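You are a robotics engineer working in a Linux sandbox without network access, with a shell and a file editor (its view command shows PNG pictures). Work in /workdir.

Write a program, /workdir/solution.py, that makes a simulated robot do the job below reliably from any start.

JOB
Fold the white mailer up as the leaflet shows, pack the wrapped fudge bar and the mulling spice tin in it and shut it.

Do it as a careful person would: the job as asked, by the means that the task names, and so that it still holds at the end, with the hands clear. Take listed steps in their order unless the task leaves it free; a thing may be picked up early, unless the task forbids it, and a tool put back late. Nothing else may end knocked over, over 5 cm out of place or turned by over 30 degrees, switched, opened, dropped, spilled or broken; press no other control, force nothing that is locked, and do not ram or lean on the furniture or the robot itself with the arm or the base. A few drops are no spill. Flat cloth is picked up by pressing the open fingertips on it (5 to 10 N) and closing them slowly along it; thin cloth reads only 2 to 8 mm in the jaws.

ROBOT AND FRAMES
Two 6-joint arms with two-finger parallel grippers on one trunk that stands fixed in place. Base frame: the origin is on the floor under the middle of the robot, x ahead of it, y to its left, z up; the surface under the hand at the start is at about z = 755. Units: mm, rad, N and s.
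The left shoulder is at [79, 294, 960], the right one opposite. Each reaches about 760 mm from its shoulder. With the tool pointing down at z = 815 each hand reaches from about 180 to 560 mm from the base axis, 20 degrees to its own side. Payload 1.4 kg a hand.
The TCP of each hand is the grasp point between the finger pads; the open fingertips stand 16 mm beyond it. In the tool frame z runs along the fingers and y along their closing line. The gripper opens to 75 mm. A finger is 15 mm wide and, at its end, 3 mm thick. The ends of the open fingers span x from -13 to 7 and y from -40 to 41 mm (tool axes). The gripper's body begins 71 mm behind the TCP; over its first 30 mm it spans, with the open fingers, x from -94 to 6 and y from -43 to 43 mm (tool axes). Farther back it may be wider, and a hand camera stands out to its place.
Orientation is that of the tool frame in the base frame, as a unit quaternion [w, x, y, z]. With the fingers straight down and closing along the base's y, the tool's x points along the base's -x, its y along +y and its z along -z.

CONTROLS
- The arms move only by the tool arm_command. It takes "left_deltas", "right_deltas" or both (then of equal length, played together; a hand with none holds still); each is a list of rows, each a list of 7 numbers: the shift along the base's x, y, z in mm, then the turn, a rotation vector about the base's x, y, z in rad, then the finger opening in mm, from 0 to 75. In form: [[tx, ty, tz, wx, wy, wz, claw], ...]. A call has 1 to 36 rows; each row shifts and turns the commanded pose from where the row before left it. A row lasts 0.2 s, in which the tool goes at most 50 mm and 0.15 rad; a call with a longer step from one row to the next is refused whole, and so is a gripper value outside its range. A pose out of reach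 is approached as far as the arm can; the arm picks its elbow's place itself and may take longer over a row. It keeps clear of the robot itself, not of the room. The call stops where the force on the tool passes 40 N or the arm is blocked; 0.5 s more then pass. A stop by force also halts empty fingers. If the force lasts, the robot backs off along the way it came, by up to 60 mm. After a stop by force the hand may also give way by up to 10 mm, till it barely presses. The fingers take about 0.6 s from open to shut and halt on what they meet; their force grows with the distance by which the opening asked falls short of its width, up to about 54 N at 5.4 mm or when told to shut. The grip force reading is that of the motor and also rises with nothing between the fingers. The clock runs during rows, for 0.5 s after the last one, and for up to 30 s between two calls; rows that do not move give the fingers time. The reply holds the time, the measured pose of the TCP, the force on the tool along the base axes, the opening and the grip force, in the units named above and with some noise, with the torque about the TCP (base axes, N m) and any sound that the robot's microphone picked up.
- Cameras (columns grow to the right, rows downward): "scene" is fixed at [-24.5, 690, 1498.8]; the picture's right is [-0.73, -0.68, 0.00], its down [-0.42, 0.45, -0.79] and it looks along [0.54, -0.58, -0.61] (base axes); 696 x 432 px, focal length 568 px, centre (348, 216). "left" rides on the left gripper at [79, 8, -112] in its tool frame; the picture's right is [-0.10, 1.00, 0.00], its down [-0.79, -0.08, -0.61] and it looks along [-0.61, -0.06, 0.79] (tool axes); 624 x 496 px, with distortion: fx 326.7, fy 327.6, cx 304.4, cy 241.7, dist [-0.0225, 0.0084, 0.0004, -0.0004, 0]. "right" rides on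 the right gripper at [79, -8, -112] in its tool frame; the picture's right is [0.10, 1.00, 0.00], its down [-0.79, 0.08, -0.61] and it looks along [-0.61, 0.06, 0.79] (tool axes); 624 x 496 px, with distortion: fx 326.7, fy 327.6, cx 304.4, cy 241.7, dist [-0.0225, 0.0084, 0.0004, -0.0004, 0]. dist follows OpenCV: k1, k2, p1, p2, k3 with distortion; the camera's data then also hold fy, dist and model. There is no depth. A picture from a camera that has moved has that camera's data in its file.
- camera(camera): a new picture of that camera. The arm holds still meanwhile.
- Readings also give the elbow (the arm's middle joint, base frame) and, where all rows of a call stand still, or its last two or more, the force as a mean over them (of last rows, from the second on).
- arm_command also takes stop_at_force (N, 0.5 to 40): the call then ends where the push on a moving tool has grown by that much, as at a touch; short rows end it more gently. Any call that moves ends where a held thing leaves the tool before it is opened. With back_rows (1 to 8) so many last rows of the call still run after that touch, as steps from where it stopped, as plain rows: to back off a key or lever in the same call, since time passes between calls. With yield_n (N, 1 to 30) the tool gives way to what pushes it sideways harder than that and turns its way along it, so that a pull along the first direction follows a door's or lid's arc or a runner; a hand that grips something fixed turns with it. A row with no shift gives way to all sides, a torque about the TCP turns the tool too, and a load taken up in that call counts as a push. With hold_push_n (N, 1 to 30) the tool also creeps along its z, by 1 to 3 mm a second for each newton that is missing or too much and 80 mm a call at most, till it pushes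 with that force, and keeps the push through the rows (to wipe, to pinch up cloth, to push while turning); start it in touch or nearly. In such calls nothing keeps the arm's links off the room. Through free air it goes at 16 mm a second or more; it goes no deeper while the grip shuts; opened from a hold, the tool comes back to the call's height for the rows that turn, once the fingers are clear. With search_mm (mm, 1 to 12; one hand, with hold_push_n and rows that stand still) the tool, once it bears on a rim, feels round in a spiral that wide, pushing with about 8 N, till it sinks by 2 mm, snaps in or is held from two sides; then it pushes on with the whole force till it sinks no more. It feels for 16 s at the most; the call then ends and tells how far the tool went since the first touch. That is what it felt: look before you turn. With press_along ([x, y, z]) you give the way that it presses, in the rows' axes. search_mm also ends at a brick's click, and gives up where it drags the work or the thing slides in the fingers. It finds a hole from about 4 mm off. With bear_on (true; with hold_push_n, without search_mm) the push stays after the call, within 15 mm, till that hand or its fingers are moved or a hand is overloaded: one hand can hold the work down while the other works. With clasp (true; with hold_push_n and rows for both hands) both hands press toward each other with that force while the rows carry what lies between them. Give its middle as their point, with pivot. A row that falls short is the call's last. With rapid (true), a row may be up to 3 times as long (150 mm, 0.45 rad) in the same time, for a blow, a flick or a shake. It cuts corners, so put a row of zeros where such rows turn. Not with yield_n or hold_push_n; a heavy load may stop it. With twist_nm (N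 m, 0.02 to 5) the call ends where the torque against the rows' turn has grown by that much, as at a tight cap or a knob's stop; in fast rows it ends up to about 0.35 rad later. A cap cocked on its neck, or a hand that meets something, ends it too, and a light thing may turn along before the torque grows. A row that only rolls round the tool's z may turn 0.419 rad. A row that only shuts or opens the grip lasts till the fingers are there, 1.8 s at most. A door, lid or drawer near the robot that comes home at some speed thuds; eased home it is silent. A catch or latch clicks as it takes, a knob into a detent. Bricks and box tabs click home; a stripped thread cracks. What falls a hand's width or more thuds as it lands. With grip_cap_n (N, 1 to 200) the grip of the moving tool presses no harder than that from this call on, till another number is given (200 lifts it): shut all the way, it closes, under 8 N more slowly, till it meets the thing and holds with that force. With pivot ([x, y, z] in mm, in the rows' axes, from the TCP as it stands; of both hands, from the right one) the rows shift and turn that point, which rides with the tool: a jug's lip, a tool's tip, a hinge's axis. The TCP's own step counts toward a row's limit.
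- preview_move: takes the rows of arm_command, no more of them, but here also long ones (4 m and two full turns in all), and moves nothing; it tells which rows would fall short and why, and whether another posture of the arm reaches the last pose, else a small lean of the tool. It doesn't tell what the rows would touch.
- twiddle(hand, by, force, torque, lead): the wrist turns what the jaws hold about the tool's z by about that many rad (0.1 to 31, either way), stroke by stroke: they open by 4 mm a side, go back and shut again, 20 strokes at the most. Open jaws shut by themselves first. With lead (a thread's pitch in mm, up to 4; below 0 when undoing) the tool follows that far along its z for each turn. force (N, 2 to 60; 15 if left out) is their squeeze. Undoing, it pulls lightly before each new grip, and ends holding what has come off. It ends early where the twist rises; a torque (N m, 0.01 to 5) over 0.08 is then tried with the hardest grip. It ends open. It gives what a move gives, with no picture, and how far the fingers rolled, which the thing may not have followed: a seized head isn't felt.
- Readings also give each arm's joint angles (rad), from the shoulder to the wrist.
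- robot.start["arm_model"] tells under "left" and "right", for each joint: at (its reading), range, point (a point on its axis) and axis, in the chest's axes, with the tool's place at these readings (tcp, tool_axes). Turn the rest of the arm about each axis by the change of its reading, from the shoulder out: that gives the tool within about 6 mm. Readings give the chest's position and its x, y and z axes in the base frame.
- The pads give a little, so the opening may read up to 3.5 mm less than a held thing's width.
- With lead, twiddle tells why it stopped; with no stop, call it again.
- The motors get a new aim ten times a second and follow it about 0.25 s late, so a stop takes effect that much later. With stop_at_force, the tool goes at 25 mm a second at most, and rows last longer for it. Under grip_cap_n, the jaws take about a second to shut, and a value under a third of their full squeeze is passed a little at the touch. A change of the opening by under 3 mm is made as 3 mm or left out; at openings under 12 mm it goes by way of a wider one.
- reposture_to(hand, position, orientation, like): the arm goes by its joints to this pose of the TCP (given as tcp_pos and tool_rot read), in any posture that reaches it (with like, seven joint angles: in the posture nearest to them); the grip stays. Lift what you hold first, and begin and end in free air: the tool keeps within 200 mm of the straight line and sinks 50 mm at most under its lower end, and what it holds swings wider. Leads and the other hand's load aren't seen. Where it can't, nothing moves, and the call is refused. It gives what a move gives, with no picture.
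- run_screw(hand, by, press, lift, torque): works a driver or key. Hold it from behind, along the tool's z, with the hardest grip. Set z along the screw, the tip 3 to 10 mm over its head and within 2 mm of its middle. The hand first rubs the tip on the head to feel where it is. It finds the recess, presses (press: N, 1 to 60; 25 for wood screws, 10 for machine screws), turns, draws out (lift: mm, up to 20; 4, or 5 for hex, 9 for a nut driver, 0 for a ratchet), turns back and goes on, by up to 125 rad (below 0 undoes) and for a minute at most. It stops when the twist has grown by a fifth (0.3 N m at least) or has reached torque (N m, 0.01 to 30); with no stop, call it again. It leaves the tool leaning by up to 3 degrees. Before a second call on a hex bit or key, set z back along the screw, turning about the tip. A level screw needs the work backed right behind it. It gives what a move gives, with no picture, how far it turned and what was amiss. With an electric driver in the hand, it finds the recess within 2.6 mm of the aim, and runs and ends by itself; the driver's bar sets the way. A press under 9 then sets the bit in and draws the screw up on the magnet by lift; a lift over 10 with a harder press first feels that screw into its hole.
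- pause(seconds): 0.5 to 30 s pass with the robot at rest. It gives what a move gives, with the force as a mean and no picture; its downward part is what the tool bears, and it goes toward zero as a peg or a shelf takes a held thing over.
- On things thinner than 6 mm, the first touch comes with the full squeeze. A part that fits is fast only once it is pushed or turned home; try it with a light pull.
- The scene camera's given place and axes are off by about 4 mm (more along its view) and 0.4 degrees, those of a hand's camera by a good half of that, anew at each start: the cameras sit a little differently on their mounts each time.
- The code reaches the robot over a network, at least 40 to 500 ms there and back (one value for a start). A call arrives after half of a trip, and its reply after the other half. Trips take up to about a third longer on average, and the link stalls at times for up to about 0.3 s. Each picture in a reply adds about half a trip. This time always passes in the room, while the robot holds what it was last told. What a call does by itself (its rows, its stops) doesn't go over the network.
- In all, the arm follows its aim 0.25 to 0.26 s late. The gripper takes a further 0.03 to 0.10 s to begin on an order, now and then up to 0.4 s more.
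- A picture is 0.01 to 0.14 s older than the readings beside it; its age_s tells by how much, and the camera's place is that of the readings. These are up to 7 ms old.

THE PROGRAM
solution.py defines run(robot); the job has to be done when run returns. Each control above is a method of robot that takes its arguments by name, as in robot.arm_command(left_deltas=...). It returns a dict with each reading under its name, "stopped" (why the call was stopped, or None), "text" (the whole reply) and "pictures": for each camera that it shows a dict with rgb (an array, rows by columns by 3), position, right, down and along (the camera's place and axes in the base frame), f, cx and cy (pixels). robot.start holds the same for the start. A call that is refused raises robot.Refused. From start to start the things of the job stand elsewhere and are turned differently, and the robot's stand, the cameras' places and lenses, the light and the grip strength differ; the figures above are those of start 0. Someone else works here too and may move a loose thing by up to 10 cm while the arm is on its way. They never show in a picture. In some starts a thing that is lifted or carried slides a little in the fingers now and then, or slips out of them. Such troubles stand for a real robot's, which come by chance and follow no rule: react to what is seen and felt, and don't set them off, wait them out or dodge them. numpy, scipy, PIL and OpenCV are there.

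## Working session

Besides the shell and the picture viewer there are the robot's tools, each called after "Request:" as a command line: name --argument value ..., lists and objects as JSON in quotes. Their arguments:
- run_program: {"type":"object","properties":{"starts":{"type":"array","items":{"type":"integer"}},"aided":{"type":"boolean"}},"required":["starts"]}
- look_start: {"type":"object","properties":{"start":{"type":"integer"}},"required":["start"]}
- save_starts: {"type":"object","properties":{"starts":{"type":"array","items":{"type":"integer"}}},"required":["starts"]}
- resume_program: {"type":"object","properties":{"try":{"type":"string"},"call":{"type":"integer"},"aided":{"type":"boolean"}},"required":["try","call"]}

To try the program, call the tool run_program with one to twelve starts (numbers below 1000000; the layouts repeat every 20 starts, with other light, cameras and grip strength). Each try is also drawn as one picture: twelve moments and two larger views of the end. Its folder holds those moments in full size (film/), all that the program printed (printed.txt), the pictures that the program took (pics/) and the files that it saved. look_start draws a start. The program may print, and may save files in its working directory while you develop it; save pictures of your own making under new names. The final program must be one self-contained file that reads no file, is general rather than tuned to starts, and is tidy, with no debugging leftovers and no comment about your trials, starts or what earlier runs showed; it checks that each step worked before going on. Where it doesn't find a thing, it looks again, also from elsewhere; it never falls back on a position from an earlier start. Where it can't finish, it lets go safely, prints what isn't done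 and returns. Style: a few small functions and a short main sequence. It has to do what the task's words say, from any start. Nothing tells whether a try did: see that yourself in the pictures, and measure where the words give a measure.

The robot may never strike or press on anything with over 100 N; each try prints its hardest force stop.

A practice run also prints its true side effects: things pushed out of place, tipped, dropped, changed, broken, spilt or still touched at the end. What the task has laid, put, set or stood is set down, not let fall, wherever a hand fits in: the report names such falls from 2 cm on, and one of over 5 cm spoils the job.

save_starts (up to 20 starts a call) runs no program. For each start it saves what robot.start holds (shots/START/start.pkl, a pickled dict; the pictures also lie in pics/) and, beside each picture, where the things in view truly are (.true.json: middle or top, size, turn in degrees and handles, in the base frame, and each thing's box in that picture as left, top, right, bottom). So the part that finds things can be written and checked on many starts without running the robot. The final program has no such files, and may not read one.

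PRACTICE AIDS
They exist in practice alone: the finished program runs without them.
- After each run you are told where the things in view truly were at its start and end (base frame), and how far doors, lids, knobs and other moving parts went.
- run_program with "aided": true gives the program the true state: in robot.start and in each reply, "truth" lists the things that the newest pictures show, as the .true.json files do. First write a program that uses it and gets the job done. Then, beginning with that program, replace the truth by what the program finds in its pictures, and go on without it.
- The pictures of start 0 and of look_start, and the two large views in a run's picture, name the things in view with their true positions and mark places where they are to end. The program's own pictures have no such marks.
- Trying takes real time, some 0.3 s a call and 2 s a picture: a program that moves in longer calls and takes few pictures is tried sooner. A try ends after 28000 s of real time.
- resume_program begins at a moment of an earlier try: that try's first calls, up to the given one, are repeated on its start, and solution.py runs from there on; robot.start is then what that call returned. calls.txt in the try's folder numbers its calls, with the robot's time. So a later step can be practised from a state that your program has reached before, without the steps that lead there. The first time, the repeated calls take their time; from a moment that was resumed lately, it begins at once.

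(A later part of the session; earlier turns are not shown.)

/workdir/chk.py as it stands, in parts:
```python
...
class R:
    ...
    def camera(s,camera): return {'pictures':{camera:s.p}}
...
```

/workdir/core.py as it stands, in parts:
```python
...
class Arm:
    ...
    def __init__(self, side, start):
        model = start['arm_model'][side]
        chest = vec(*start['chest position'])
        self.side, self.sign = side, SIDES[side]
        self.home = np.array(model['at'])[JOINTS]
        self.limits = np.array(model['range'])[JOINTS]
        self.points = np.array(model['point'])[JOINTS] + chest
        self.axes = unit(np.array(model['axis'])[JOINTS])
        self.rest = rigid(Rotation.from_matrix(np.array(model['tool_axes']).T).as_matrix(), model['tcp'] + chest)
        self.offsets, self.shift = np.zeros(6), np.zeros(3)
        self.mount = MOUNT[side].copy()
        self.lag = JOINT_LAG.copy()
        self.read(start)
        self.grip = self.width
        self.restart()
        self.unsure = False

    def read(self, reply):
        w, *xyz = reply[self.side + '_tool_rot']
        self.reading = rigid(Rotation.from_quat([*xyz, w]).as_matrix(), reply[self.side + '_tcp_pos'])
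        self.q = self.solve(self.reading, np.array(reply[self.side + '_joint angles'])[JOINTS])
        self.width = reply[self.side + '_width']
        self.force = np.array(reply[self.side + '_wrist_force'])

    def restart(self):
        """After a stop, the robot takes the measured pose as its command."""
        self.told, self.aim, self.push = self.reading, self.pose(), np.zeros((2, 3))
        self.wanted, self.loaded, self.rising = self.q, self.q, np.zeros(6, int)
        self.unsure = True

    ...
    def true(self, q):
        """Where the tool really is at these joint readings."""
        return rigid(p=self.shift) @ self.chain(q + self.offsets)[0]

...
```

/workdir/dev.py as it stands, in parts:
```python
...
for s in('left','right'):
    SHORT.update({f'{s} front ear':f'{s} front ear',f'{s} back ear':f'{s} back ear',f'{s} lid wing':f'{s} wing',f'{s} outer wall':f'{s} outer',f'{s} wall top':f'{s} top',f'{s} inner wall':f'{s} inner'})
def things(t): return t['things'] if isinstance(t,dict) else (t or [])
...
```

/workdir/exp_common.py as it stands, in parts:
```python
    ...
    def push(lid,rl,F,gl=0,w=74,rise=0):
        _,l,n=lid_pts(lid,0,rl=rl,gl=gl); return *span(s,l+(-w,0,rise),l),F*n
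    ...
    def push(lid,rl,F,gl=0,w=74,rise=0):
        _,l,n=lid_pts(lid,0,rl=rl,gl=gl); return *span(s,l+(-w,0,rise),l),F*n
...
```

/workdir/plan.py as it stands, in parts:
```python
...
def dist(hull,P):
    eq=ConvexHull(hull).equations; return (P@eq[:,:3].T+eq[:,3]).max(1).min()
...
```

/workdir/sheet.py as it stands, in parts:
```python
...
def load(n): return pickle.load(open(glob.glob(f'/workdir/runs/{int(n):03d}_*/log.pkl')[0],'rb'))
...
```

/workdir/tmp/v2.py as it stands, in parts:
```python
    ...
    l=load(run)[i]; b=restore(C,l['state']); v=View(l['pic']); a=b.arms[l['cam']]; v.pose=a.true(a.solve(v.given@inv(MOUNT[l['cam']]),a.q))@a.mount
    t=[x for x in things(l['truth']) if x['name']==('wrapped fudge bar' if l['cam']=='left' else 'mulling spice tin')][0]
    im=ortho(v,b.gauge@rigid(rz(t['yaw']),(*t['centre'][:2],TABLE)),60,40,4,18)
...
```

```bash
mkdir -p /workdir/src && cd /workdir/src && cat > a_base.py <<'EOF'
"""Fold the white mailer, pack the fudge bar and the spice tin in it and shut it.

Lengths are in mm, angles in degrees and forces in N. A hand's pose is that of its fingertips in the mailer's frame:
the origin is on the table under the middle of the mailer's floor, x points toward its lid and y to the left.
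A hand, or a side of the mailer, is named by the sign s of its y.
"""
import copy
import re
from typing import NamedTuple

import cv2
import numpy as np
from scipy.ndimage import map_coordinates
from scipy.optimize import least_squares
from scipy.spatial.transform import Rotation

LEFT, RIGHT = 1, -1
SIDES = {LEFT: 'left', RIGHT: 'right'}
TABLE = 755.0


class Stuck(Exception):
    """A step did not work."""


def require(condition, trouble):
    if not condition:
        raise Stuck(trouble)


# ---------------------------------------------------------------- geometry

def vec(*a):
    return np.array(a, float)


def unit(v):
    return v / (np.linalg.norm(v, axis=-1, keepdims=True) + 1e-12)


def turn(v):
    return cv2.Rodrigues(np.radians(np.asarray(v, float)))[0]


def turn_of(R):
    return np.degrees(Rotation.from_matrix(R[:3, :3]).as_rotvec())


def rx(angle):
    return turn((angle, 0, 0))


def ry(angle):
    return turn((0, angle, 0))


def rz(angle):
    return turn((0, 0, angle))


def rigid(R=np.eye(3), p=(0, 0, 0)):
    T = np.eye(4)
    T[:3, :3], T[:3, 3] = R, p
    return T


def about(point, R):
    return rigid(R, point - R @ point)


def shift(x=0, y=0, z=0):
    return rigid(p=(x, y, z))


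def apply(T, P):
    return np.asarray(P, float) @ T[:3, :3].T + T[:3, 3]


def inv(T):
    return rigid(T[:3, :3].T, -T[:3, :3].T @ T[:3, 3])


def blend(A, B, f):
    return rigid(turn(f * turn_of(B @ inv(A))) @ A[:3, :3], A[:3, 3] + f * (B - A)[:3, 3])


def distance(A, B):
    return np.linalg.norm((A - B)[:3, 3])


def yaw_of(T):
    return np.degrees(np.arctan2(T[1, 0], T[0, 0]))


def inside(outline, P):
    a = np.array(outline, float)
    b = np.roll(a, -1, 0)
    x, y = P[..., :1], P[..., 1:2]
    cut = a[:, 0] + (y - a[:, 1]) * (b[:, 0] - a[:, 0]) / (b[:, 1] - a[:, 1] + 1e-12)
    return (((a[:, 1] > y) != (b[:, 1] > y)) & (x < cut)).sum(-1) % 2 == 1


def hand(s, p, yaw=0, pitch=0, roll=0):
    """A pose of the left hand, or its mirror image for the right. Unturned, the fingers point down and the camera
    looks ahead; pitch lifts the fingers that way, roll swings them to the left and yaw turns all about the vertical."""
    return rigid(rz(s * yaw) @ rx(s * roll) @ ry(180 - pitch), (p[0], s * p[1], p[2]))


def withdrawn(pose, by):
    return pose @ shift(z=-by)


def down(force):
    return vec(0, 0, -force)


# ---------------------------------------------------------------- the arms

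JOINTS = [0, 1, 3, 4, 5, 6]
JOINT_STIFFNESS = vec(80, 80, 80, 10, 10, 10) * 1000
JOINT_LAG = np.radians([[-0.17, -0.5, -0.7, -0.18, -0.35, -0.25], [0.17, 0.75, 0.18, 0.48, 0.3, 0.25]])
TIP = shift(6, 0, 15)
CAMERA_MOUNT = {LEFT: rigid(turn((-28.45, -31.35, 91.77)), (79.5, 7.9, -112.2)),
                RIGHT: rigid(turn((-30.58, -27.70, 81.11)), (79.3, -7.6, -111.5))}
FINGER_OUTLINE = vec((8.3, 15.2, -35.8), (8.1, 6.3, -13.9), (8.0, 1.4, 15.0), (8.5, 0, 15.3), (-4.9, 0, 12.3),
                     (-26.3, 0, -12))
FINGER_PARTS = [vec((8.5, 0, 15.3), (8, 1.4, 15), (-5, 0, 12.3), (8, 6.3, -14), (8, 0, -14), (-28, 0, -14),
                    (-28, 5, -14)),
                vec((8, 6.3, -14), (8, 0, -14), (-28, 0, -14), (8, 26, -64), (8, 0, -64), (-75, 0, -64),
                    (-75, 26, -64))]
HAND_BODY = vec(*[(x, y, z) for x in (-94, 10) for y in (-48, 48) for z in (-60, -125)])


class Arm:
    """One arm: its kinematics, the errors of its readings and the pose that it was last told."""

    def __init__(self, s, start):
        self.name = SIDES[s]
        model, chest = start['arm_model'][self.name], vec(*start['chest position'])
        self.home = np.array(model['at'])[JOINTS]
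        self.limits = np.array(model['range'])[JOINTS]
        self.points = np.array(model['point'])[JOINTS] + chest
        self.axes = unit(np.array(model['axis'])[JOINTS])
        self.rest = rigid(Rotation.from_matrix(np.array(model['tool_axes']).T).as_matrix(), model['tcp'] + chest)
        self.offsets, self.height = np.zeros(6), 0.0
        self.mount, self.lag = CAMERA_MOUNT[s], JOINT_LAG.copy()
        self.read(start)
        self.grip = self.width
        self.restart()
        self.stopped = False

    def read(self, reply):
        w, *xyz = reply[self.name + '_tool_rot']
        self.reading = rigid(Rotation.from_quat([*xyz, w]).as_matrix(), reply[self.name + '_tcp_pos'])
        self.q = self.solve(self.reading, np.array(reply[self.name + '_joint angles'])[JOINTS])
        self.width = reply[self.name + '_width']

    def restart(self):
        """After a stop, the robot takes the measured pose as its command."""
        self.told, self.push, self.stopped = self.reading, np.zeros((2, 3)), True
        self.wanted, self.loaded, self.rising = self.q, self.q, np.zeros(6, int)

    def chain(self, q):
        T, points, axes = np.eye(4), [], []
        for point, axis, angle in zip(self.points, self.axes, np.degrees(q - self.home)):
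            points.append(apply(T, point))
            axes.append(T[:3, :3] @ axis)
            T = T @ about(point, turn(axis * angle))
        return T @ self.rest, np.array(points), np.array(axes)

    def solve(self, goal, q):
        for _ in range(40):
            T, points, axes = self.chain(q)
            miss = np.r_[(goal - T)[:3, 3], 200 * np.radians(turn_of(goal @ inv(T)))]
            if np.abs(miss).max() < 0.03:
                return q
            J = np.vstack([np.cross(axes, T[:3, 3] - points).T, 200 * axes.T])
            step = np.linalg.solve(J.T @ J + 30 * np.eye(6), J.T @ miss)
            q = np.clip(q + step * min(1, 0.3 / np.abs(step).max()), *(self.limits + [-0.3, 0.3]).T)
        raise Stuck(f'the {self.name} hand cannot reach {goal[:3, 3].round()}')

    def tool(self, q):
        """Where the tool truly is at these joint readings."""
        return shift(z=self.height) @ self.chain(q + self.offsets)[0]

    def joints_for(self, tips, q):
        return self.solve(shift(z=-self.height) @ tips @ inv(TIP), q + self.offsets) - self.offsets

    def row(self, tips, push, grip):
        """The next row. It leads the soft joints by their friction and by as much as the push bends them."""
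        self.wanted, self.push, self.grip = self.joints_for(tips, self.wanted), push, grip
        T, points, axes = self.chain(self.wanted)
        torques = np.cross(axes, (T @ TIP)[:3, 3] - points) @ push[0] + axes @ push[1]
        loaded = self.wanted + torques / JOINT_STIFFNESS
        self.rising = np.where(np.abs(loaded - self.loaded) > 4e-4, loaded > self.loaded, self.rising)
        self.loaded = loaded
        T = self.chain(np.clip(loaded + self.lag[self.rising, range(6)], *(self.limits + [0.02, -0.02]).T))[0]
        step, spin = (T - self.told)[:3, 3], turn_of(T @ inv(self.told))
        step, spin = step / max(1, np.linalg.norm(step) / 49), spin / max(1, np.linalg.norm(spin) / 8.5)
        self.told = rigid(turn(spin) @ self.told[:3, :3], self.told[:3, 3] + step)
        return [*step.tolist(), *np.radians(spin).tolist(), float(grip)]

    def learn_lag(self):
        """Put what is missing in free air down to friction, or after a stop to the command that the robot took."""
        if self.stopped:
            wanted, self.stopped = self.chain(self.wanted)[0], False
            self.told = rigid((self.reading @ inv(wanted) @ self.told)[:3, :3],
                              (self.told + self.reading - wanted)[:3, 3])
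        else:
            miss = np.clip(self.wanted - self.q, -0.01, 0.01)
            self.lag[self.rising, range(6)] += 0.8 * miss
            self.rising = np.where(np.abs(miss) > 1e-3, miss > 0, self.rising)

    def hand_parts(self):
        fingers = [part * (1, s, 1) + (0, s * self.width / 2, 0) for s in SIDES for part in FINGER_PARTS]
        return [apply(self.tool(self.q), part) for part in fingers + [HAND_BODY]]


# ---------------------------------------------------------------- pictures

class View:
    """One picture, with its lens and the pose of its camera. Its methods take points in the camera's frame.

    An edge is a point on a bright-to-dark step, with two neighbours: one on the dark side and one along the step."""

    def __init__(self, picture):
        self.rgb = picture['rgb']
        axes = np.column_stack([picture['right'], picture['down'], picture['along']])
        self.pose = rigid(Rotation.from_matrix(axes).as_matrix(), picture['position'])
        self.focal = vec(picture['f'], picture.get('fy', picture['f']))
        self.centre = vec(picture['cx'], picture['cy'])
        self.dist = picture.get('dist', (0, 0))
        self.light = cv2.GaussianBlur(self.rgb.min(-1).astype('f4'), (0, 0), 0.7)
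        self.hidden = np.ones(self.light.shape, 'u1')
        self.hidden[2:-2, 2:-2] = 0

    def project(self, P):
        xy = P[..., :2] / np.maximum(P[..., 2:], 5)
        r = np.minimum((xy ** 2).sum(-1, keepdims=True), 2)
        return self.centre + self.focal * xy * (1 + r * (self.dist[0] + r * self.dist[1]))

    def hide(self, P, margin):
        if P[:, 2].max() > 5:
            hull = cv2.convexHull(np.clip(self.project(P), -5000, 5000).astype('i4'))
            cv2.fillConvexPoly(self.hidden, hull, 1)
            cv2.polylines(self.hidden, [hull], True, 1, 2 * margin)

    def trace(self, edges):
        """The pixels of edges, and their normals toward the dark side."""
        uv, outward, onward = self.project(edges).transpose(1, 0, 2)
        normal = unit(onward - uv)[:, ::-1] * (1, -1)
        return uv, normal * np.sign(np.sum(normal * (outward - uv), 1, keepdims=True))

    def nearest_steps(self, edges, reach):
        """For each edge: the clearest step within reach, the normal, the step's height and if it can be seen."""
        uv, normal = self.trace(edges)
        out = np.arange(-reach - 1, reach + 1.1, 0.5)
        at = np.moveaxis(uv[:, None] + normal[:, None] * out[:, None], -1, 0)[::-1]
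        line = map_coordinates(self.light, at, order=1, mode='nearest')
        free = map_coordinates(self.hidden, at, order=0, cval=1) == 0
        drop, out = (line[:, :-2] - line[:, 2:]) * free[:, 1:-1], out[1:-1]
        k = np.clip(np.argmax(drop * (1 - 0.5 * np.abs(out) / (reach + 1)), 1), 1, len(out) - 2)
        before, height, after = (drop[np.arange(len(uv)), k + d] for d in (-1, 0, 1))
        found = out[k] + 0.5 * np.clip(0.5 * (before - after) / np.minimum(before - 2 * height + after, -1e-6), -1, 1)
        return uv + normal * found[:, None], normal, height, free[:, len(out) // 2 + 1] & (edges[:, 0, 2] > 25)

    def step_maps(self, reach):
        """For eight directions: how much each pixel speaks for a step within reach of it."""
        level = np.log(self.light + 20)
        slope = (cv2.Sobel(level, -1, 1, 0) + 1j * cv2.Sobel(level, -1, 0, 1)) / 8
        disc = cv2.getStructuringElement(cv2.MORPH_ELLIPSE, (2 * reach + 1,) * 2)
        maps = []
        for k in range(8):
            fall = -slope * np.exp(-1j * k * np.pi / 4)
            clear = np.clip((fall.real - 0.7 * np.abs(fall.imag) - 0.015) / 0.05, 0, 1) * (self.hidden == 0)
            near = cv2.dilate(clear, disc)
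            maps.append((near - 0.25 - 0.5 * cv2.blur(near, (61, 61))) * (self.hidden == 0))
        return np.array(maps)

    def support(self, maps, edges, shifts=np.zeros((1, 3))):
        """How much the picture speaks for the edges at each of the shifts."""
        direction = np.rint(np.arctan2(*self.trace(edges)[1].T[::-1]) * 4 / np.pi).astype(int) % 8
        uv = np.clip(self.project(edges[:, 0] + shifts[:, None]) + 0.5, 0, np.array(maps.shape[:0:-1]) - 1).astype(int)
        return maps[direction, uv[..., 1], uv[..., 0]].sum(1)

    def fit(self, shape, spread, reaches):
        """Fit a shape's parameters, which lie within about spread of zero, to the steps in the picture.

        shape(x) picks the edges that show at x and gives the function that places them. Gives the parameters and
        the numbers of edges that match and that are in view."""
        x = np.zeros(len(spread))
        for reach in reaches:
            place = shape(x)
            uv, normal, height, visible = self.nearest_steps(place(x), reach)
            good = visible & (height > 8)

            def misses(x):
                return np.sum((self.project(place(x)[good, 0]) - uv[good]) * normal[good], 1)
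            for _ in range(3):
                miss = misses(x)
                J = np.column_stack([(misses(x + d) - miss) / 0.01 for d in 0.01 * np.eye(len(x))])
                weight = 0.3 / (1 + (miss / max(0.6, reach / 5)) ** 2)
                x = x - np.linalg.solve(J.T @ (weight[:, None] * J) + np.diag(spread ** -2),
                                        J.T @ (weight * miss) + x / spread ** 2)
        return x, np.sum(np.abs(misses(x)) < 1.2), visible.sum()


def edges_along(points, spacing, outward):
    """Edges at even spacing on a polyline; outward(point, direction) points to their dark side."""
    edges = []
    for a, b in zip(points[:-1], points[1:]):
        n, onward = max(1, int(np.linalg.norm(b - a) / spacing)), unit(b - a)
        for p in a + np.outer((np.arange(n) + 0.5) / n, b - a):
            edges.append((p, p + 0.1 * unit(outward(p, onward)), p + 0.1 * onward))
    return np.array(edges)


def edges_around(outline, spacing, sense=1):
    """Edges on a level outline that is bright inside (sense 1) or dark inside (sense -1)."""
    sense *= np.sign(cv2.contourArea(np.float32(outline), True))
    return edges_along(np.c_[outline, np.zeros(len(outline))], spacing, lambda p, t: np.cross(t, (0, 0, sense)))


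def nudged(pose, x, pivot):
    return shift(*x[:3]) @ about(pivot, turn(x[3:6])) @ pose


def fit_mount(view, arm):
    """Where a hand's camera sits, from the outline of its dark fingers."""
    eye = arm.mount[:3, 3]
    edges = np.vstack([edges_along(FINGER_OUTLINE * (1, s, 1) + (0, s * arm.width / 2, 0), 1.5,
                                   lambda p, t: s * np.cross(p - eye, t)) for s in SIDES])
    view = copy.copy(view)
    view.light, view.hidden = cv2.GaussianBlur(view.rgb.max(-1).astype('f4'), (0, 0), 0.6), 0 * view.hidden
    x = view.fit(lambda _: lambda x: apply(inv(shift(*x) @ arm.mount), edges), vec(4, 4, 4), (14, 8, 4, 2.5))[0]
    return shift(*x) @ arm.mount


# ---------------------------------------------------------------- the mailer

CARD = 3.0


def part(s, name):
    return f'{SIDES[s]} {name}'


def mailer_panels():
    """name: (parent, point on its crease, axis of its fold, outline), as the blank lies flat."""
    def mirrored(*half):
        return list(half) + [(x, -y) for x, y in half[::-1]]
    front = mirrored((-54, 86.5), (-116, 86.5), (-116, 10.5), (-108.5, 7.5), (-105.5, 0.1))
    flap = mirrored((220, 74), (257, 74), (265, 72.5), (271, 68), (275.5, 62), (277, 54))
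    ear = [(57.3, 87), (57.3, 133), (60.5, 137), (98, 137), (113, 112), (114, 87)]
    wing = [(118, 79), (121, 92), (127, 101), (137, 111), (150, 122), (162, 131), (196, 131), (215, 79)]
    panels = {'floor': (None, (0, 0), (1, 0, 0), mirrored((-54, 88), (54, 88))),
              'front': ('floor', (-54, 0), (0, 1, 0), front),
              'back': ('floor', (54, 0), (0, -1, 0), mirrored((54, 86.5), (115, 86.5))),
              'lid': ('back', (115, 0), (0, -1, 0), mirrored((115, 78), (220, 78))),
              'flap': ('lid', (220, 0), (0, -1, 0), flap)}
    for s in SIDES:
        for name, parent, crease, outline in (
                ('front ear', 'front', 85.3, [(-x, y) for x, y in ear]),
                ('back ear', 'back', 85.3, ear),
                ('wing', 'lid', 77.3, wing),
                ('outer', 'floor', 88.3, [(56, 88), (56, 150), (-56, 150), (-56, 88)]),
                ('top', part(s, 'outer'), 149.4, [(52, 150), (52, 156), (-52, 156), (-52, 150)]),
                ('inner', part(s, 'top'), 155.6, [(52, 156), (49.5, 218), (-49.5, 218), (-52, 156)])):
            panels[part(s, name)] = (parent, (0, s * crease), (s, 0, 0), [(x, s * y) for x, y in outline])
    return panels


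PANELS = mailer_panels()
SLOTS = [[(x, y), (x, y + 4.5), (x + 22.3, y + 4.5), (x + 22.3, y), (x, y)] for x in (17.8, -40.1) for y in (80.5, -85)]


def cut_edges():
    """The cut edges of the flat blank, and for each the number of its panel."""
    found = [(0, edges_around(slot, 3, -1)) for slot in SLOTS]
    for k, (name, (parent, _, _, outline)) in enumerate(PANELS.items()):
        if name not in ('floor', 'back', 'lid'):
            edges = edges_around(outline, 3)
            beyond = edges[:, 0] + 20 * (edges[:, 1] - edges[:, 0])
            joined = [inside(panel[3], beyond) for other, panel in PANELS.items() if name == panel[0] or other == parent]
            found.append((k, edges[~np.any(joined, 0)]))
    return np.vstack([edges for _, edges in found]), np.hstack([[k] * len(edges) for k, edges in found]).astype(int)


EDGES, EDGE_PANEL = cut_edges()


def panel_poses(angles):
    """Each panel's map from the flat blank to the mailer's frame."""
    poses = {}
    for name, (parent, crease, axis, _) in PANELS.items():
        fold = about(vec(*crease, CARD / 2), turn(angles.get(name, 0) * vec(*axis)))
        poses[name] = poses.get(parent, np.eye(4)) @ fold
    return poses


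def on_panel(name, point, angles):
    """Where a point of the flat blank lies once folded, and which way its panel goes on folding."""
    pose = panel_poses(angles)[name]
    return apply(pose, point), pose[:3, 2]


def folded(edges, panel, angles):
    stack = np.array(list(panel_poses(angles).values()))[panel]
    return np.einsum('nij,nkj->nki', stack[:, :3, :3], edges) + stack[:, None, :3, 3]


def in_sight(P, eye, angles, panel=-1):
    """Which of these points no panel but their own hides from an eye."""
    seen = np.ones(len(P), bool)
    for k, (name, pose) in enumerate(panel_poses(angles).items()):
        a, b = (apply(shift(z=-CARD / 2) @ inv(pose), p) for p in (eye, P))
        f = a[2] / (a[2] - b[:, 2] + 1e-9)
        seen &= ~((f > 0) & (f < 0.99) & (panel != k) & inside(PANELS[name][3], a + f[:, None] * (b - a)))
    return seen


def edges_in_sight(eye, angles):
    """The flat edges that an eye sees, on the faces that are turned to it, and their panels."""
    height = np.array([apply(inv(pose), eye)[2] for pose in panel_poses(angles).values()])[EDGE_PANEL]
    edges = EDGES + (height > CARD / 2)[:, None, None] * vec(0, 0, CARD)
    P = folded(edges, EDGE_PANEL, angles)[:, 0]
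    seen = (np.abs(height) > 0.08 * np.linalg.norm(P - eye, axis=1)) & in_sight(P, eye, angles, EDGE_PANEL)
    return edges[seen], EDGE_PANEL[seen]


def mailer_edges(camera, angles):
    return folded(*edges_in_sight(camera[:3, 3], angles), angles)


def search_place(view, camera, angles, span):
    """Slide and turn the mailer on the table by up to span: the best support, and the camera's pose in its frame."""
    edges, maps = mailer_edges(camera, angles)[::2], view.step_maps(5)
    steps = np.arange(-span, span + 1, 4)
    shifts = vec(*[(x, y, 0) for x in steps for y in steps])
    found = []
    for yaw in 2.5 * np.arange(-min(span // 8, 12), min(span // 8, 12) + 1):
        support = view.support(maps, apply(inv(camera) @ rigid(rz(yaw)), edges), shifts @ camera[:3, :3])
        support -= (np.linalg.norm(shifts, axis=1) + 2 * abs(yaw)) / span
        found.append((support.max(), inv(rigid(rz(yaw), shifts[support.argmax()])) @ camera))
    return max(found, key=lambda place: place[0])


def search_angles(view, camera, angles, loose):
    """Try each loose crease through its range (name: low, high) and keep the angle with the best support."""
    maps, angles = view.step_maps(3), dict(angles)
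    for name in [name for name in PANELS if name in loose]:
        def support(angle):
            edges = apply(inv(camera), mailer_edges(camera, {**angles, name: angle}))
            return view.support(maps, edges)[0] - abs(angle - angles[name]) / 30
        angles[name] = max([angles[name], *np.arange(*loose[name], 3.0)], key=support)
    return angles


def fit_mailer(view, camera, angles, loose, spread, reaches):
    """Refine the camera's pose in the mailer's frame and the loose creases; also gives the matches and edges."""
    def state(x):
        moved = {name: angles[name] + d for name, d in zip(loose, x[6:])}
        return nudged(camera, x, apply(camera, (0, 0, 140))), {**angles, **moved}

    def shape(x):
        pose, now = state(x)
        seen = edges_in_sight(pose[:3, 3], now)

        def place(x):
            pose, now = state(x)
            return apply(inv(pose), folded(*seen, now))
        return place
    x, matches, count = view.fit(shape, np.r_[spread, [5.0] * len(loose)], reaches)
    return *state(x), matches, count


# ---------------------------------------------------------------- the things to pack

class Item(NamedTuple):
    """A flat thing with a white label on top; tint is the colour round the label as a share of the label's."""
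    name: str
    side: int
    size: tuple
    label: tuple
    tint: tuple


FUDGE = Item('fudge bar', LEFT, (92, 46, 18), (59.5, 36), (0.87, 0.67, 0.42))
TIN = Item('spice tin', RIGHT, (81, 49, 18), (57.5, 34.5), (0.36, 0.58, 0.48))


def search_label(view, item, middle, span):
    """Where round middle the item lies level: how many sides of its label match (up to 4), and its pose."""
    cell, tint = 1.5, np.log(item.tint)
    steps = np.arange(-span, span + 1, cell)
    grid = np.stack(np.meshgrid(steps, steps, [item.size[2]], indexing='ij'), -1)[:, :, 0]
    colours = np.log(view.rgb.astype('f4') + 8)
    found = []
    for yaw in range(0, 180, 6):
        frame = middle @ rigid(rz(yaw))
        top = cv2.remap(colours, view.project(apply(inv(view.pose) @ frame, grid)).astype('f4'), None, cv2.INTER_LINEAR)
        sides = 0
        for axis in (0, 1):
            band = cv2.blur(top, (int(0.8 * item.label[1 - axis] / cell) | 1, 1)[::1 - 2 * axis])
            half = round(item.label[axis] / 2 / cell)
            for way in (1, -1):
                step = np.roll(band, -way * (half + 2), axis) - np.roll(band, -way * (half - 1), axis)
                share = step @ tint / (tint @ tint)
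                off = np.linalg.norm(step - share[..., None] * tint, axis=-1) / np.linalg.norm(tint)
                sides = sides + np.clip(np.minimum(1.3 * share, 1.2) - 2 * off, -0.2, 1)
        i, j = np.unravel_index(sides.argmax(), sides.shape)
        found.append((sides[i, j], frame @ shift(steps[i], steps[j])))
    return max(found, key=lambda place: place[0])


def fit_label(view, item, pose, spread, reaches, shown=lambda P: slice(None)):
    """Refine the item's pose from its label's edges; also gives the share of the label's edges that match."""
    x, y = np.array(item.label) / 2
    edges = edges_around([(x, y), (-x, y), (-x, -y), (x, -y), (x, y)], 2) + (0, 0, item.size[2])
    seen = edges[shown(apply(pose, edges[:, 0]))]

    def place(x):
        return apply(inv(view.pose) @ pose @ nudged(np.eye(4), x, vec(0, 0, 10)), seen)
    x, matches, _ = view.fit(lambda _: place, spread, reaches)
    return pose @ nudged(np.eye(4), x, vec(0, 0, 10)), matches / len(edges)
EOF
cd /workdir && cat > tmp/t_start.py <<'EOF'
import sys,time; sys.path.insert(0,'/workdir'); sys.path.insert(0,'/workdir/src')
import pickle,json
from a_base import *
from dev import things
np.set_printoptions(precision=1,suppress=True,linewidth=200)
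for n in range(20):
    S=pickle.load(open(f'shots/{n}/start.pkl','rb')); T={}
    for c in S['pictures']:
        for t in things(json.load(open(f'shots/{n}/pics/000_{c}.true.json'))): T[t['name']]=t
    m=vec(*T['white mailer']['centre'][:2]); out=[]; t0=time.time()
    for c,p in S['pictures'].items():
        v=View(p); sup,cam=search_place(v,inv(shift(360,20,TABLE))@v.pose,{},160); M=v.pose@inv(cam)
        out.append(f'{c} {sup:.0f} {M[:2,3]-m} {yaw_of(M):.0f}')
    t1=time.time()
    for it,name in((FUDGE,'wrapped fudge bar'),(TIN,'mulling spice tin')):
        v=View(S['pictures']['scene']); sc,P=search_label(v,it,shift(470,it.side*330,TABLE),200)
        if name in T: out.append(f'{it.name} {sc:.1f} {P[:2,3]-T[name]["centre"][:2]} {(yaw_of(P)-T[name]["yaw"]+90)%180-90:.0f}')
        else: out.append(f'{it.name} {sc:.1f} hidden')
    print(n,*out,f'{t1-t0:.1f}s {time.time()-t1:.1f}s',sep=' | ')
EOF
python3 tmp/t_start.py
```

```text
0 | scene 189 [-1. 16.] 0 | right 92 [-29. -16.] 3 | left 191 [ 3. -8.] -0 | fudge bar 2.5 [-0.5  9.4] -8 | spice tin 3.2 [-0.  14.3] 0 | 15.2s 0.9s
1 | scene 200 [ 3. -0.] 0 | right 32 [-49.   0.] 2 | left 72 [-17.  24.] -2 | fudge bar 2.2 [1.3 4.7] 5 | spice tin 2.1 [-184.3  107.3] -90 | 14.5s 0.9s
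2 | scene 184 [-11. -10.] 0 | right 88 [-55.  22.] 5 | left 96 [ -3. -22.] 5 | fudge bar 2.3 [-3.9  2.5] -3 | spice tin 2.2 [-2.2  3. ] -2 | 14.6s 0.9s
3 | scene 158 [ 7. 14.] 0 | right 165 [-13.  -6.] 5 | left 65 [11. 14.] -0 | fudge bar 2.2 [14.4 12.6] 1 | spice tin 3.4 [13.4  6.5] 2 | 14.7s 0.9s
4 | scene 176 [9. 4.] 0 | right 138 [  1. -24.] 0 | left 183 [-11.   0.] -5 | fudge bar 2.4 [ 6.  -6.3] -2 | spice tin 2.2 [-167.2  132.9] -73 | 14.3s 0.9s
5 | scene 140 [13. 18.] 0 | right 85 [ 41. -14.] -5 | left 183 [ 13. -14.] 2 | fudge bar 2.6 [9. 7.] 3 | spice tin 1.7 [ -71.5 -409.4] -88 | 14.7s 1.0s
6 | scene 204 [3. 4.] 0 | right 72 [ -5. -12.] 2 | left 114 [-1.  4.] -0 | fudge bar 2.6 [7.2 1.1] 5 | spice tin 2.1 [ 7.9 -5.8] -37 | 14.8s 0.9s
7 | scene 181 [1. 0.] 2 | right 82 [5. 0.] 0 | left 183 [-7.  8.] 0 | fudge bar 2.8 [-3.2  1. ] 5 | spice tin 2.1 [  1.9 107.4] 86 | 14.8s 0.9s
8 | scene 194 [9. 6.] 0 | right 177 [21. 22.] -8 | left 149 [9. 2.] -3 | fudge bar 2.6 [5.1 9. ] 0 | spice tin 1.8 [-24.7  85.5] 15 | 15.1s 0.9s
9 | scene 197 [-5.  4.] -2 | right 67 [3. 0.] 0 | left 151 [  3. -12.] 2 | fudge bar 2.5 [-1.2 -1.2] -2 | spice tin 3.0 [-1.9  3.5] -5 | 14.4s 0.9s
10 | scene 147 [15. 14.] -0 | right 74 [-29.   2.] 3 | left 74 [ 19. -10.] 0 | fudge bar 1.4 [12.8 -1.6] 5 | spice tin 1.4 hidden | 13.8s 0.9s
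11 | scene 132 [ 25. -20.] 5 | right 41 [-35. -28.] 5 | left 101 [  5. -12.] 3 | fudge bar 2.0 [  2.3 -16. ] -7 | spice tin 3.0 [ 0.5 -8. ] 4 | 13.4s 0.9s
12 | scene 211 [ 5. 14.] 0 | right 67 [ 9. -6.] -0 | left 75 [17. -6.] 5 | fudge bar 2.0 [-1.8 17.2] -3 | spice tin 2.5 [-1.7 12.8] -1 | 14.3s 0.9s
13 | scene 177 [15. -2.] 0 | right 91 [ 19. -30.] -0 | left 78 [35. -2.] 3 | fudge bar 2.6 [8.8 4.2] 3 | spice tin 3.0 [7.5 4.5] 6 | 13.6s 0.9s
14 | scene 129 [-9.  6.] -5 | right 71 [-1. 10.] 0 | left 57 [ 3. 30.] 0 | fudge bar 1.8 [-7.5  5.7] 21 | spice tin 1.5 hidden | 14.6s 0.9s
15 | scene 168 [ -3. -12.] -0 | right 137 [ 9. 32.] -5 | left 110 [-7. -8.] 0 | fudge bar 2.8 [-1.8 -2.4] -4 | spice tin 2.3 [-2.7 -2.6] 5 | 14.5s 1.0s
16 | scene 181 [  9. -12.] -3 | right 79 [13.  0.] -3 | left 85 [-35.   8.] -2 | fudge bar 2.5 [ 4.  -4.2] 1 | spice tin 2.6 [  7.2 -10.5] 0 | 13.3s 0.8s
17 | scene 199 [-3. -6.] -0 | right 46 [-27.   2.] 2 | left 101 [ -3. -10.] 2 | fudge bar 2.3 [-0.4 -0.2] -1 | spice tin 3.6 [-3.2 -2.5] 3 | 14.9s 0.9s
18 | scene 150 [ 5. -6.] 0 | right 131 [ -7. -10.] 2 | left 151 [  1. -18.] 0 | fudge bar 2.5 [-0.2 -2.2] 4 | spice tin 1.9 [-60.7 135.7] 4 | 14.8s 0.9s
19 | scene 193 [ 7. -4.] 2 | right 59 [-25.  -8.] 3 | left 135 [-5.  8.] 2 | fudge bar 2.6 [ 4.7 -5.8] 2 | spice tin 2.2 [-89.  144.4] -80 | 14.5s 0.9s
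```

```bash
cd /workdir && python3 - <<'EOF'
import re
s=open('src/a_base.py').read()
a=s.index('def search_label'); b=s.index('def fit_label')
s=s[:a]+'''def hues(rgb):
    """Brightness, red against green and green against blue, such that a change of light adds the same to all pixels."""
    return np.log(np.float32(rgb)) @ np.float32([(0, 1, 0), (0.4, -1, 1), (0, 0, -1)])


def search_label(view, item, middle, span):
    """Where round middle the item lies level: how many sides of its label match (up to 4), and its pose."""
    cell, tint, colours = 1.5, hues(item.tint), hues(view.rgb + 6.0)
    steps = np.arange(-span, span + 1, cell)
    grid = np.stack(np.meshgrid(steps, steps, [item.size[2]], indexing='ij'), -1)[:, :, 0]
    found = []
    for yaw in range(0, 180, 5):
        frame = middle @ rigid(rz(yaw))
        top = cv2.remap(colours, view.project(apply(inv(view.pose) @ frame, grid)).astype('f4'), None, cv2.INTER_LINEAR)
        sides = 0
        for axis in (0, 1):
            band = cv2.blur(top, (int(0.8 * item.label[1 - axis] / cell) | 1, 1)[::1 - 2 * axis])
            half = round(item.label[axis] / 2 / cell)
            for way in (1, -1):
                rim, *label = (np.roll(band, -way * (half + d), axis) for d in (2, -1, -2, -3))
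                step = rim - np.mean(label, 0)
                share = np.clip(step @ tint / (tint @ tint), 0.7, 1.2)[..., None]
                sides = sides + np.maximum(1 - np.linalg.norm(step / share - tint, axis=-1) / np.linalg.norm(tint), 0)
        i, j = np.unravel_index(sides.argmax(), sides.shape)
        found.append((sides[i, j], frame @ shift(steps[i], steps[j])))
    return max(found, key=lambda place: place[0])


'''+s[b:]
open('src/a_base.py','w').write(s)
EOF
cat > tmp/t_item.py <<'EOF'
import sys,time; sys.path.insert(0,'/workdir'); sys.path.insert(0,'/workdir/src')
import pickle,json
from a_base import *
from dev import things
np.set_printoptions(precision=2,suppress=True,linewidth=200)
def tint(v,it,P):
    x,y=np.array(it.label)/2; H=hues(v.rgb+6.)
    def m(d): 
        e=edges_around([(x+d,y+d),(-x-d,y+d),(-x-d,-y-d),(x+d,-y-d),(x+d,y+d)],2)[:,0]+(0,0,18); uv=v.project(apply(inv(v.pose)@P,e)).astype('f4')[None]
        return np.median(cv2.remap(H,uv,None,cv2.INTER_LINEAR)[0],0)
    return m(3)-np.mean([m(-1.5),m(-3),m(-4.5)],0)
print(hues(FUDGE.tint),hues(TIN.tint))
for it,name in((FUDGE,'wrapped fudge bar'),(TIN,'mulling spice tin')):
  for c in('scene',SIDES[it.side]):
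    pos=[];neg=[];tt=[]
    for n in range(20):
        S=pickle.load(open(f'shots/{n}/start.pkl','rb')); T={t['name']:t for t in things(json.load(open(f'shots/{n}/pics/000_{c}.true.json')))}
        v=View(S['pictures'][c]); sc,P=search_label(v,it,shift(470,it.side*330,TABLE),200)
        if name in T and np.linalg.norm(P[:2,3]-T[name]['centre'][:2])<50:
            P2,q=fit_label(v,it,P,vec(3,3,10,1,1,4),(4,3,2)); pos.append(f'{sc:.1f}/{q:.1f}'); 
            if q>.6: tt.append(tint(v,it,P2))
        else: neg.append(f'{sc:.1f}/{fit_label(v,it,P,vec(3,3,10,1,1,4),(4,3,2))[1]:.1f}'+('*' if name in T else ''))
    print(name,c,'\n pos',*pos,'\n neg',*neg,'\n tint',np.mean(tt,0),np.std(tt,0))
EOF
python3 tmp/t_item.py
```

```text
[-0.16  0.26  0.47] [-0.22 -0.48  0.19]
wrapped fudge bar scene 
 pos 3.2/0.9 2.8/1.0 2.8/1.0 2.6/1.0 2.9/1.0 2.8/1.0 3.0/1.0 3.0/1.0 3.1/1.0 2.9/0.9 1.8/1.0 2.5/0.9 2.3/1.0 3.0/1.0 2.4/0.8 3.0/1.0 2.7/1.0 2.8/1.0 3.0/1.0 3.0/1.0 
 neg 
 tint [-0.18  0.16  0.26] [0.02 0.02 0.03]
wrapped fudge bar left 
 pos 2.1/0.6 2.8/1.0 2.7/0.9 1.6/0.4 3.1/0.9 2.2/0.8 2.4/0.8 2.9/0.9 3.0/1.0 1.9/0.5 3.3/1.0 3.3/1.0 2.8/0.5 2.2/0.6 3.0/1.0 3.2/1.0 2.9/1.0 3.0/1.0 3.4/1.0 
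 neg 1.5/0.2* 
 tint [-0.2   0.18  0.29] [0.07 0.02 0.03]
mulling spice tin scene 
 pos 2.1/1.0 1.4/0.3 1.3/0.8 1.9/1.0 0.9/0.5 1.3/0.5 1.5/1.0 1.5/1.0 2.0/0.7 1.5/1.0 1.5/0.6 1.4/1.0 2.3/1.0 1.0/0.2 
 neg 1.5/0.0* 0.9/0.0* 1.3/0.1* 0.6/0.1 0.7/0.1 1.1/0.2* 
 tint [-0.34 -0.2   0.23] [0.05 0.07 0.07]
mulling spice tin right 
 pos 1.2/0.3 2.5/0.8 2.4/0.9 1.9/0.5 2.4/0.9 1.0/0.3 3.1/1.0 1.8/0.5 2.3/1.0 1.8/0.7 3.2/1.0 2.5/0.8 1.4/0.3 
 neg 0.9/0.0* 0.6/0.0* 0.6/0.0 0.6/0.0* 0.7/0.0 0.7/0.0* 0.6/0.0* 
 tint [-0.3  -0.34  0.24] [0.05 0.09 0.06]
```

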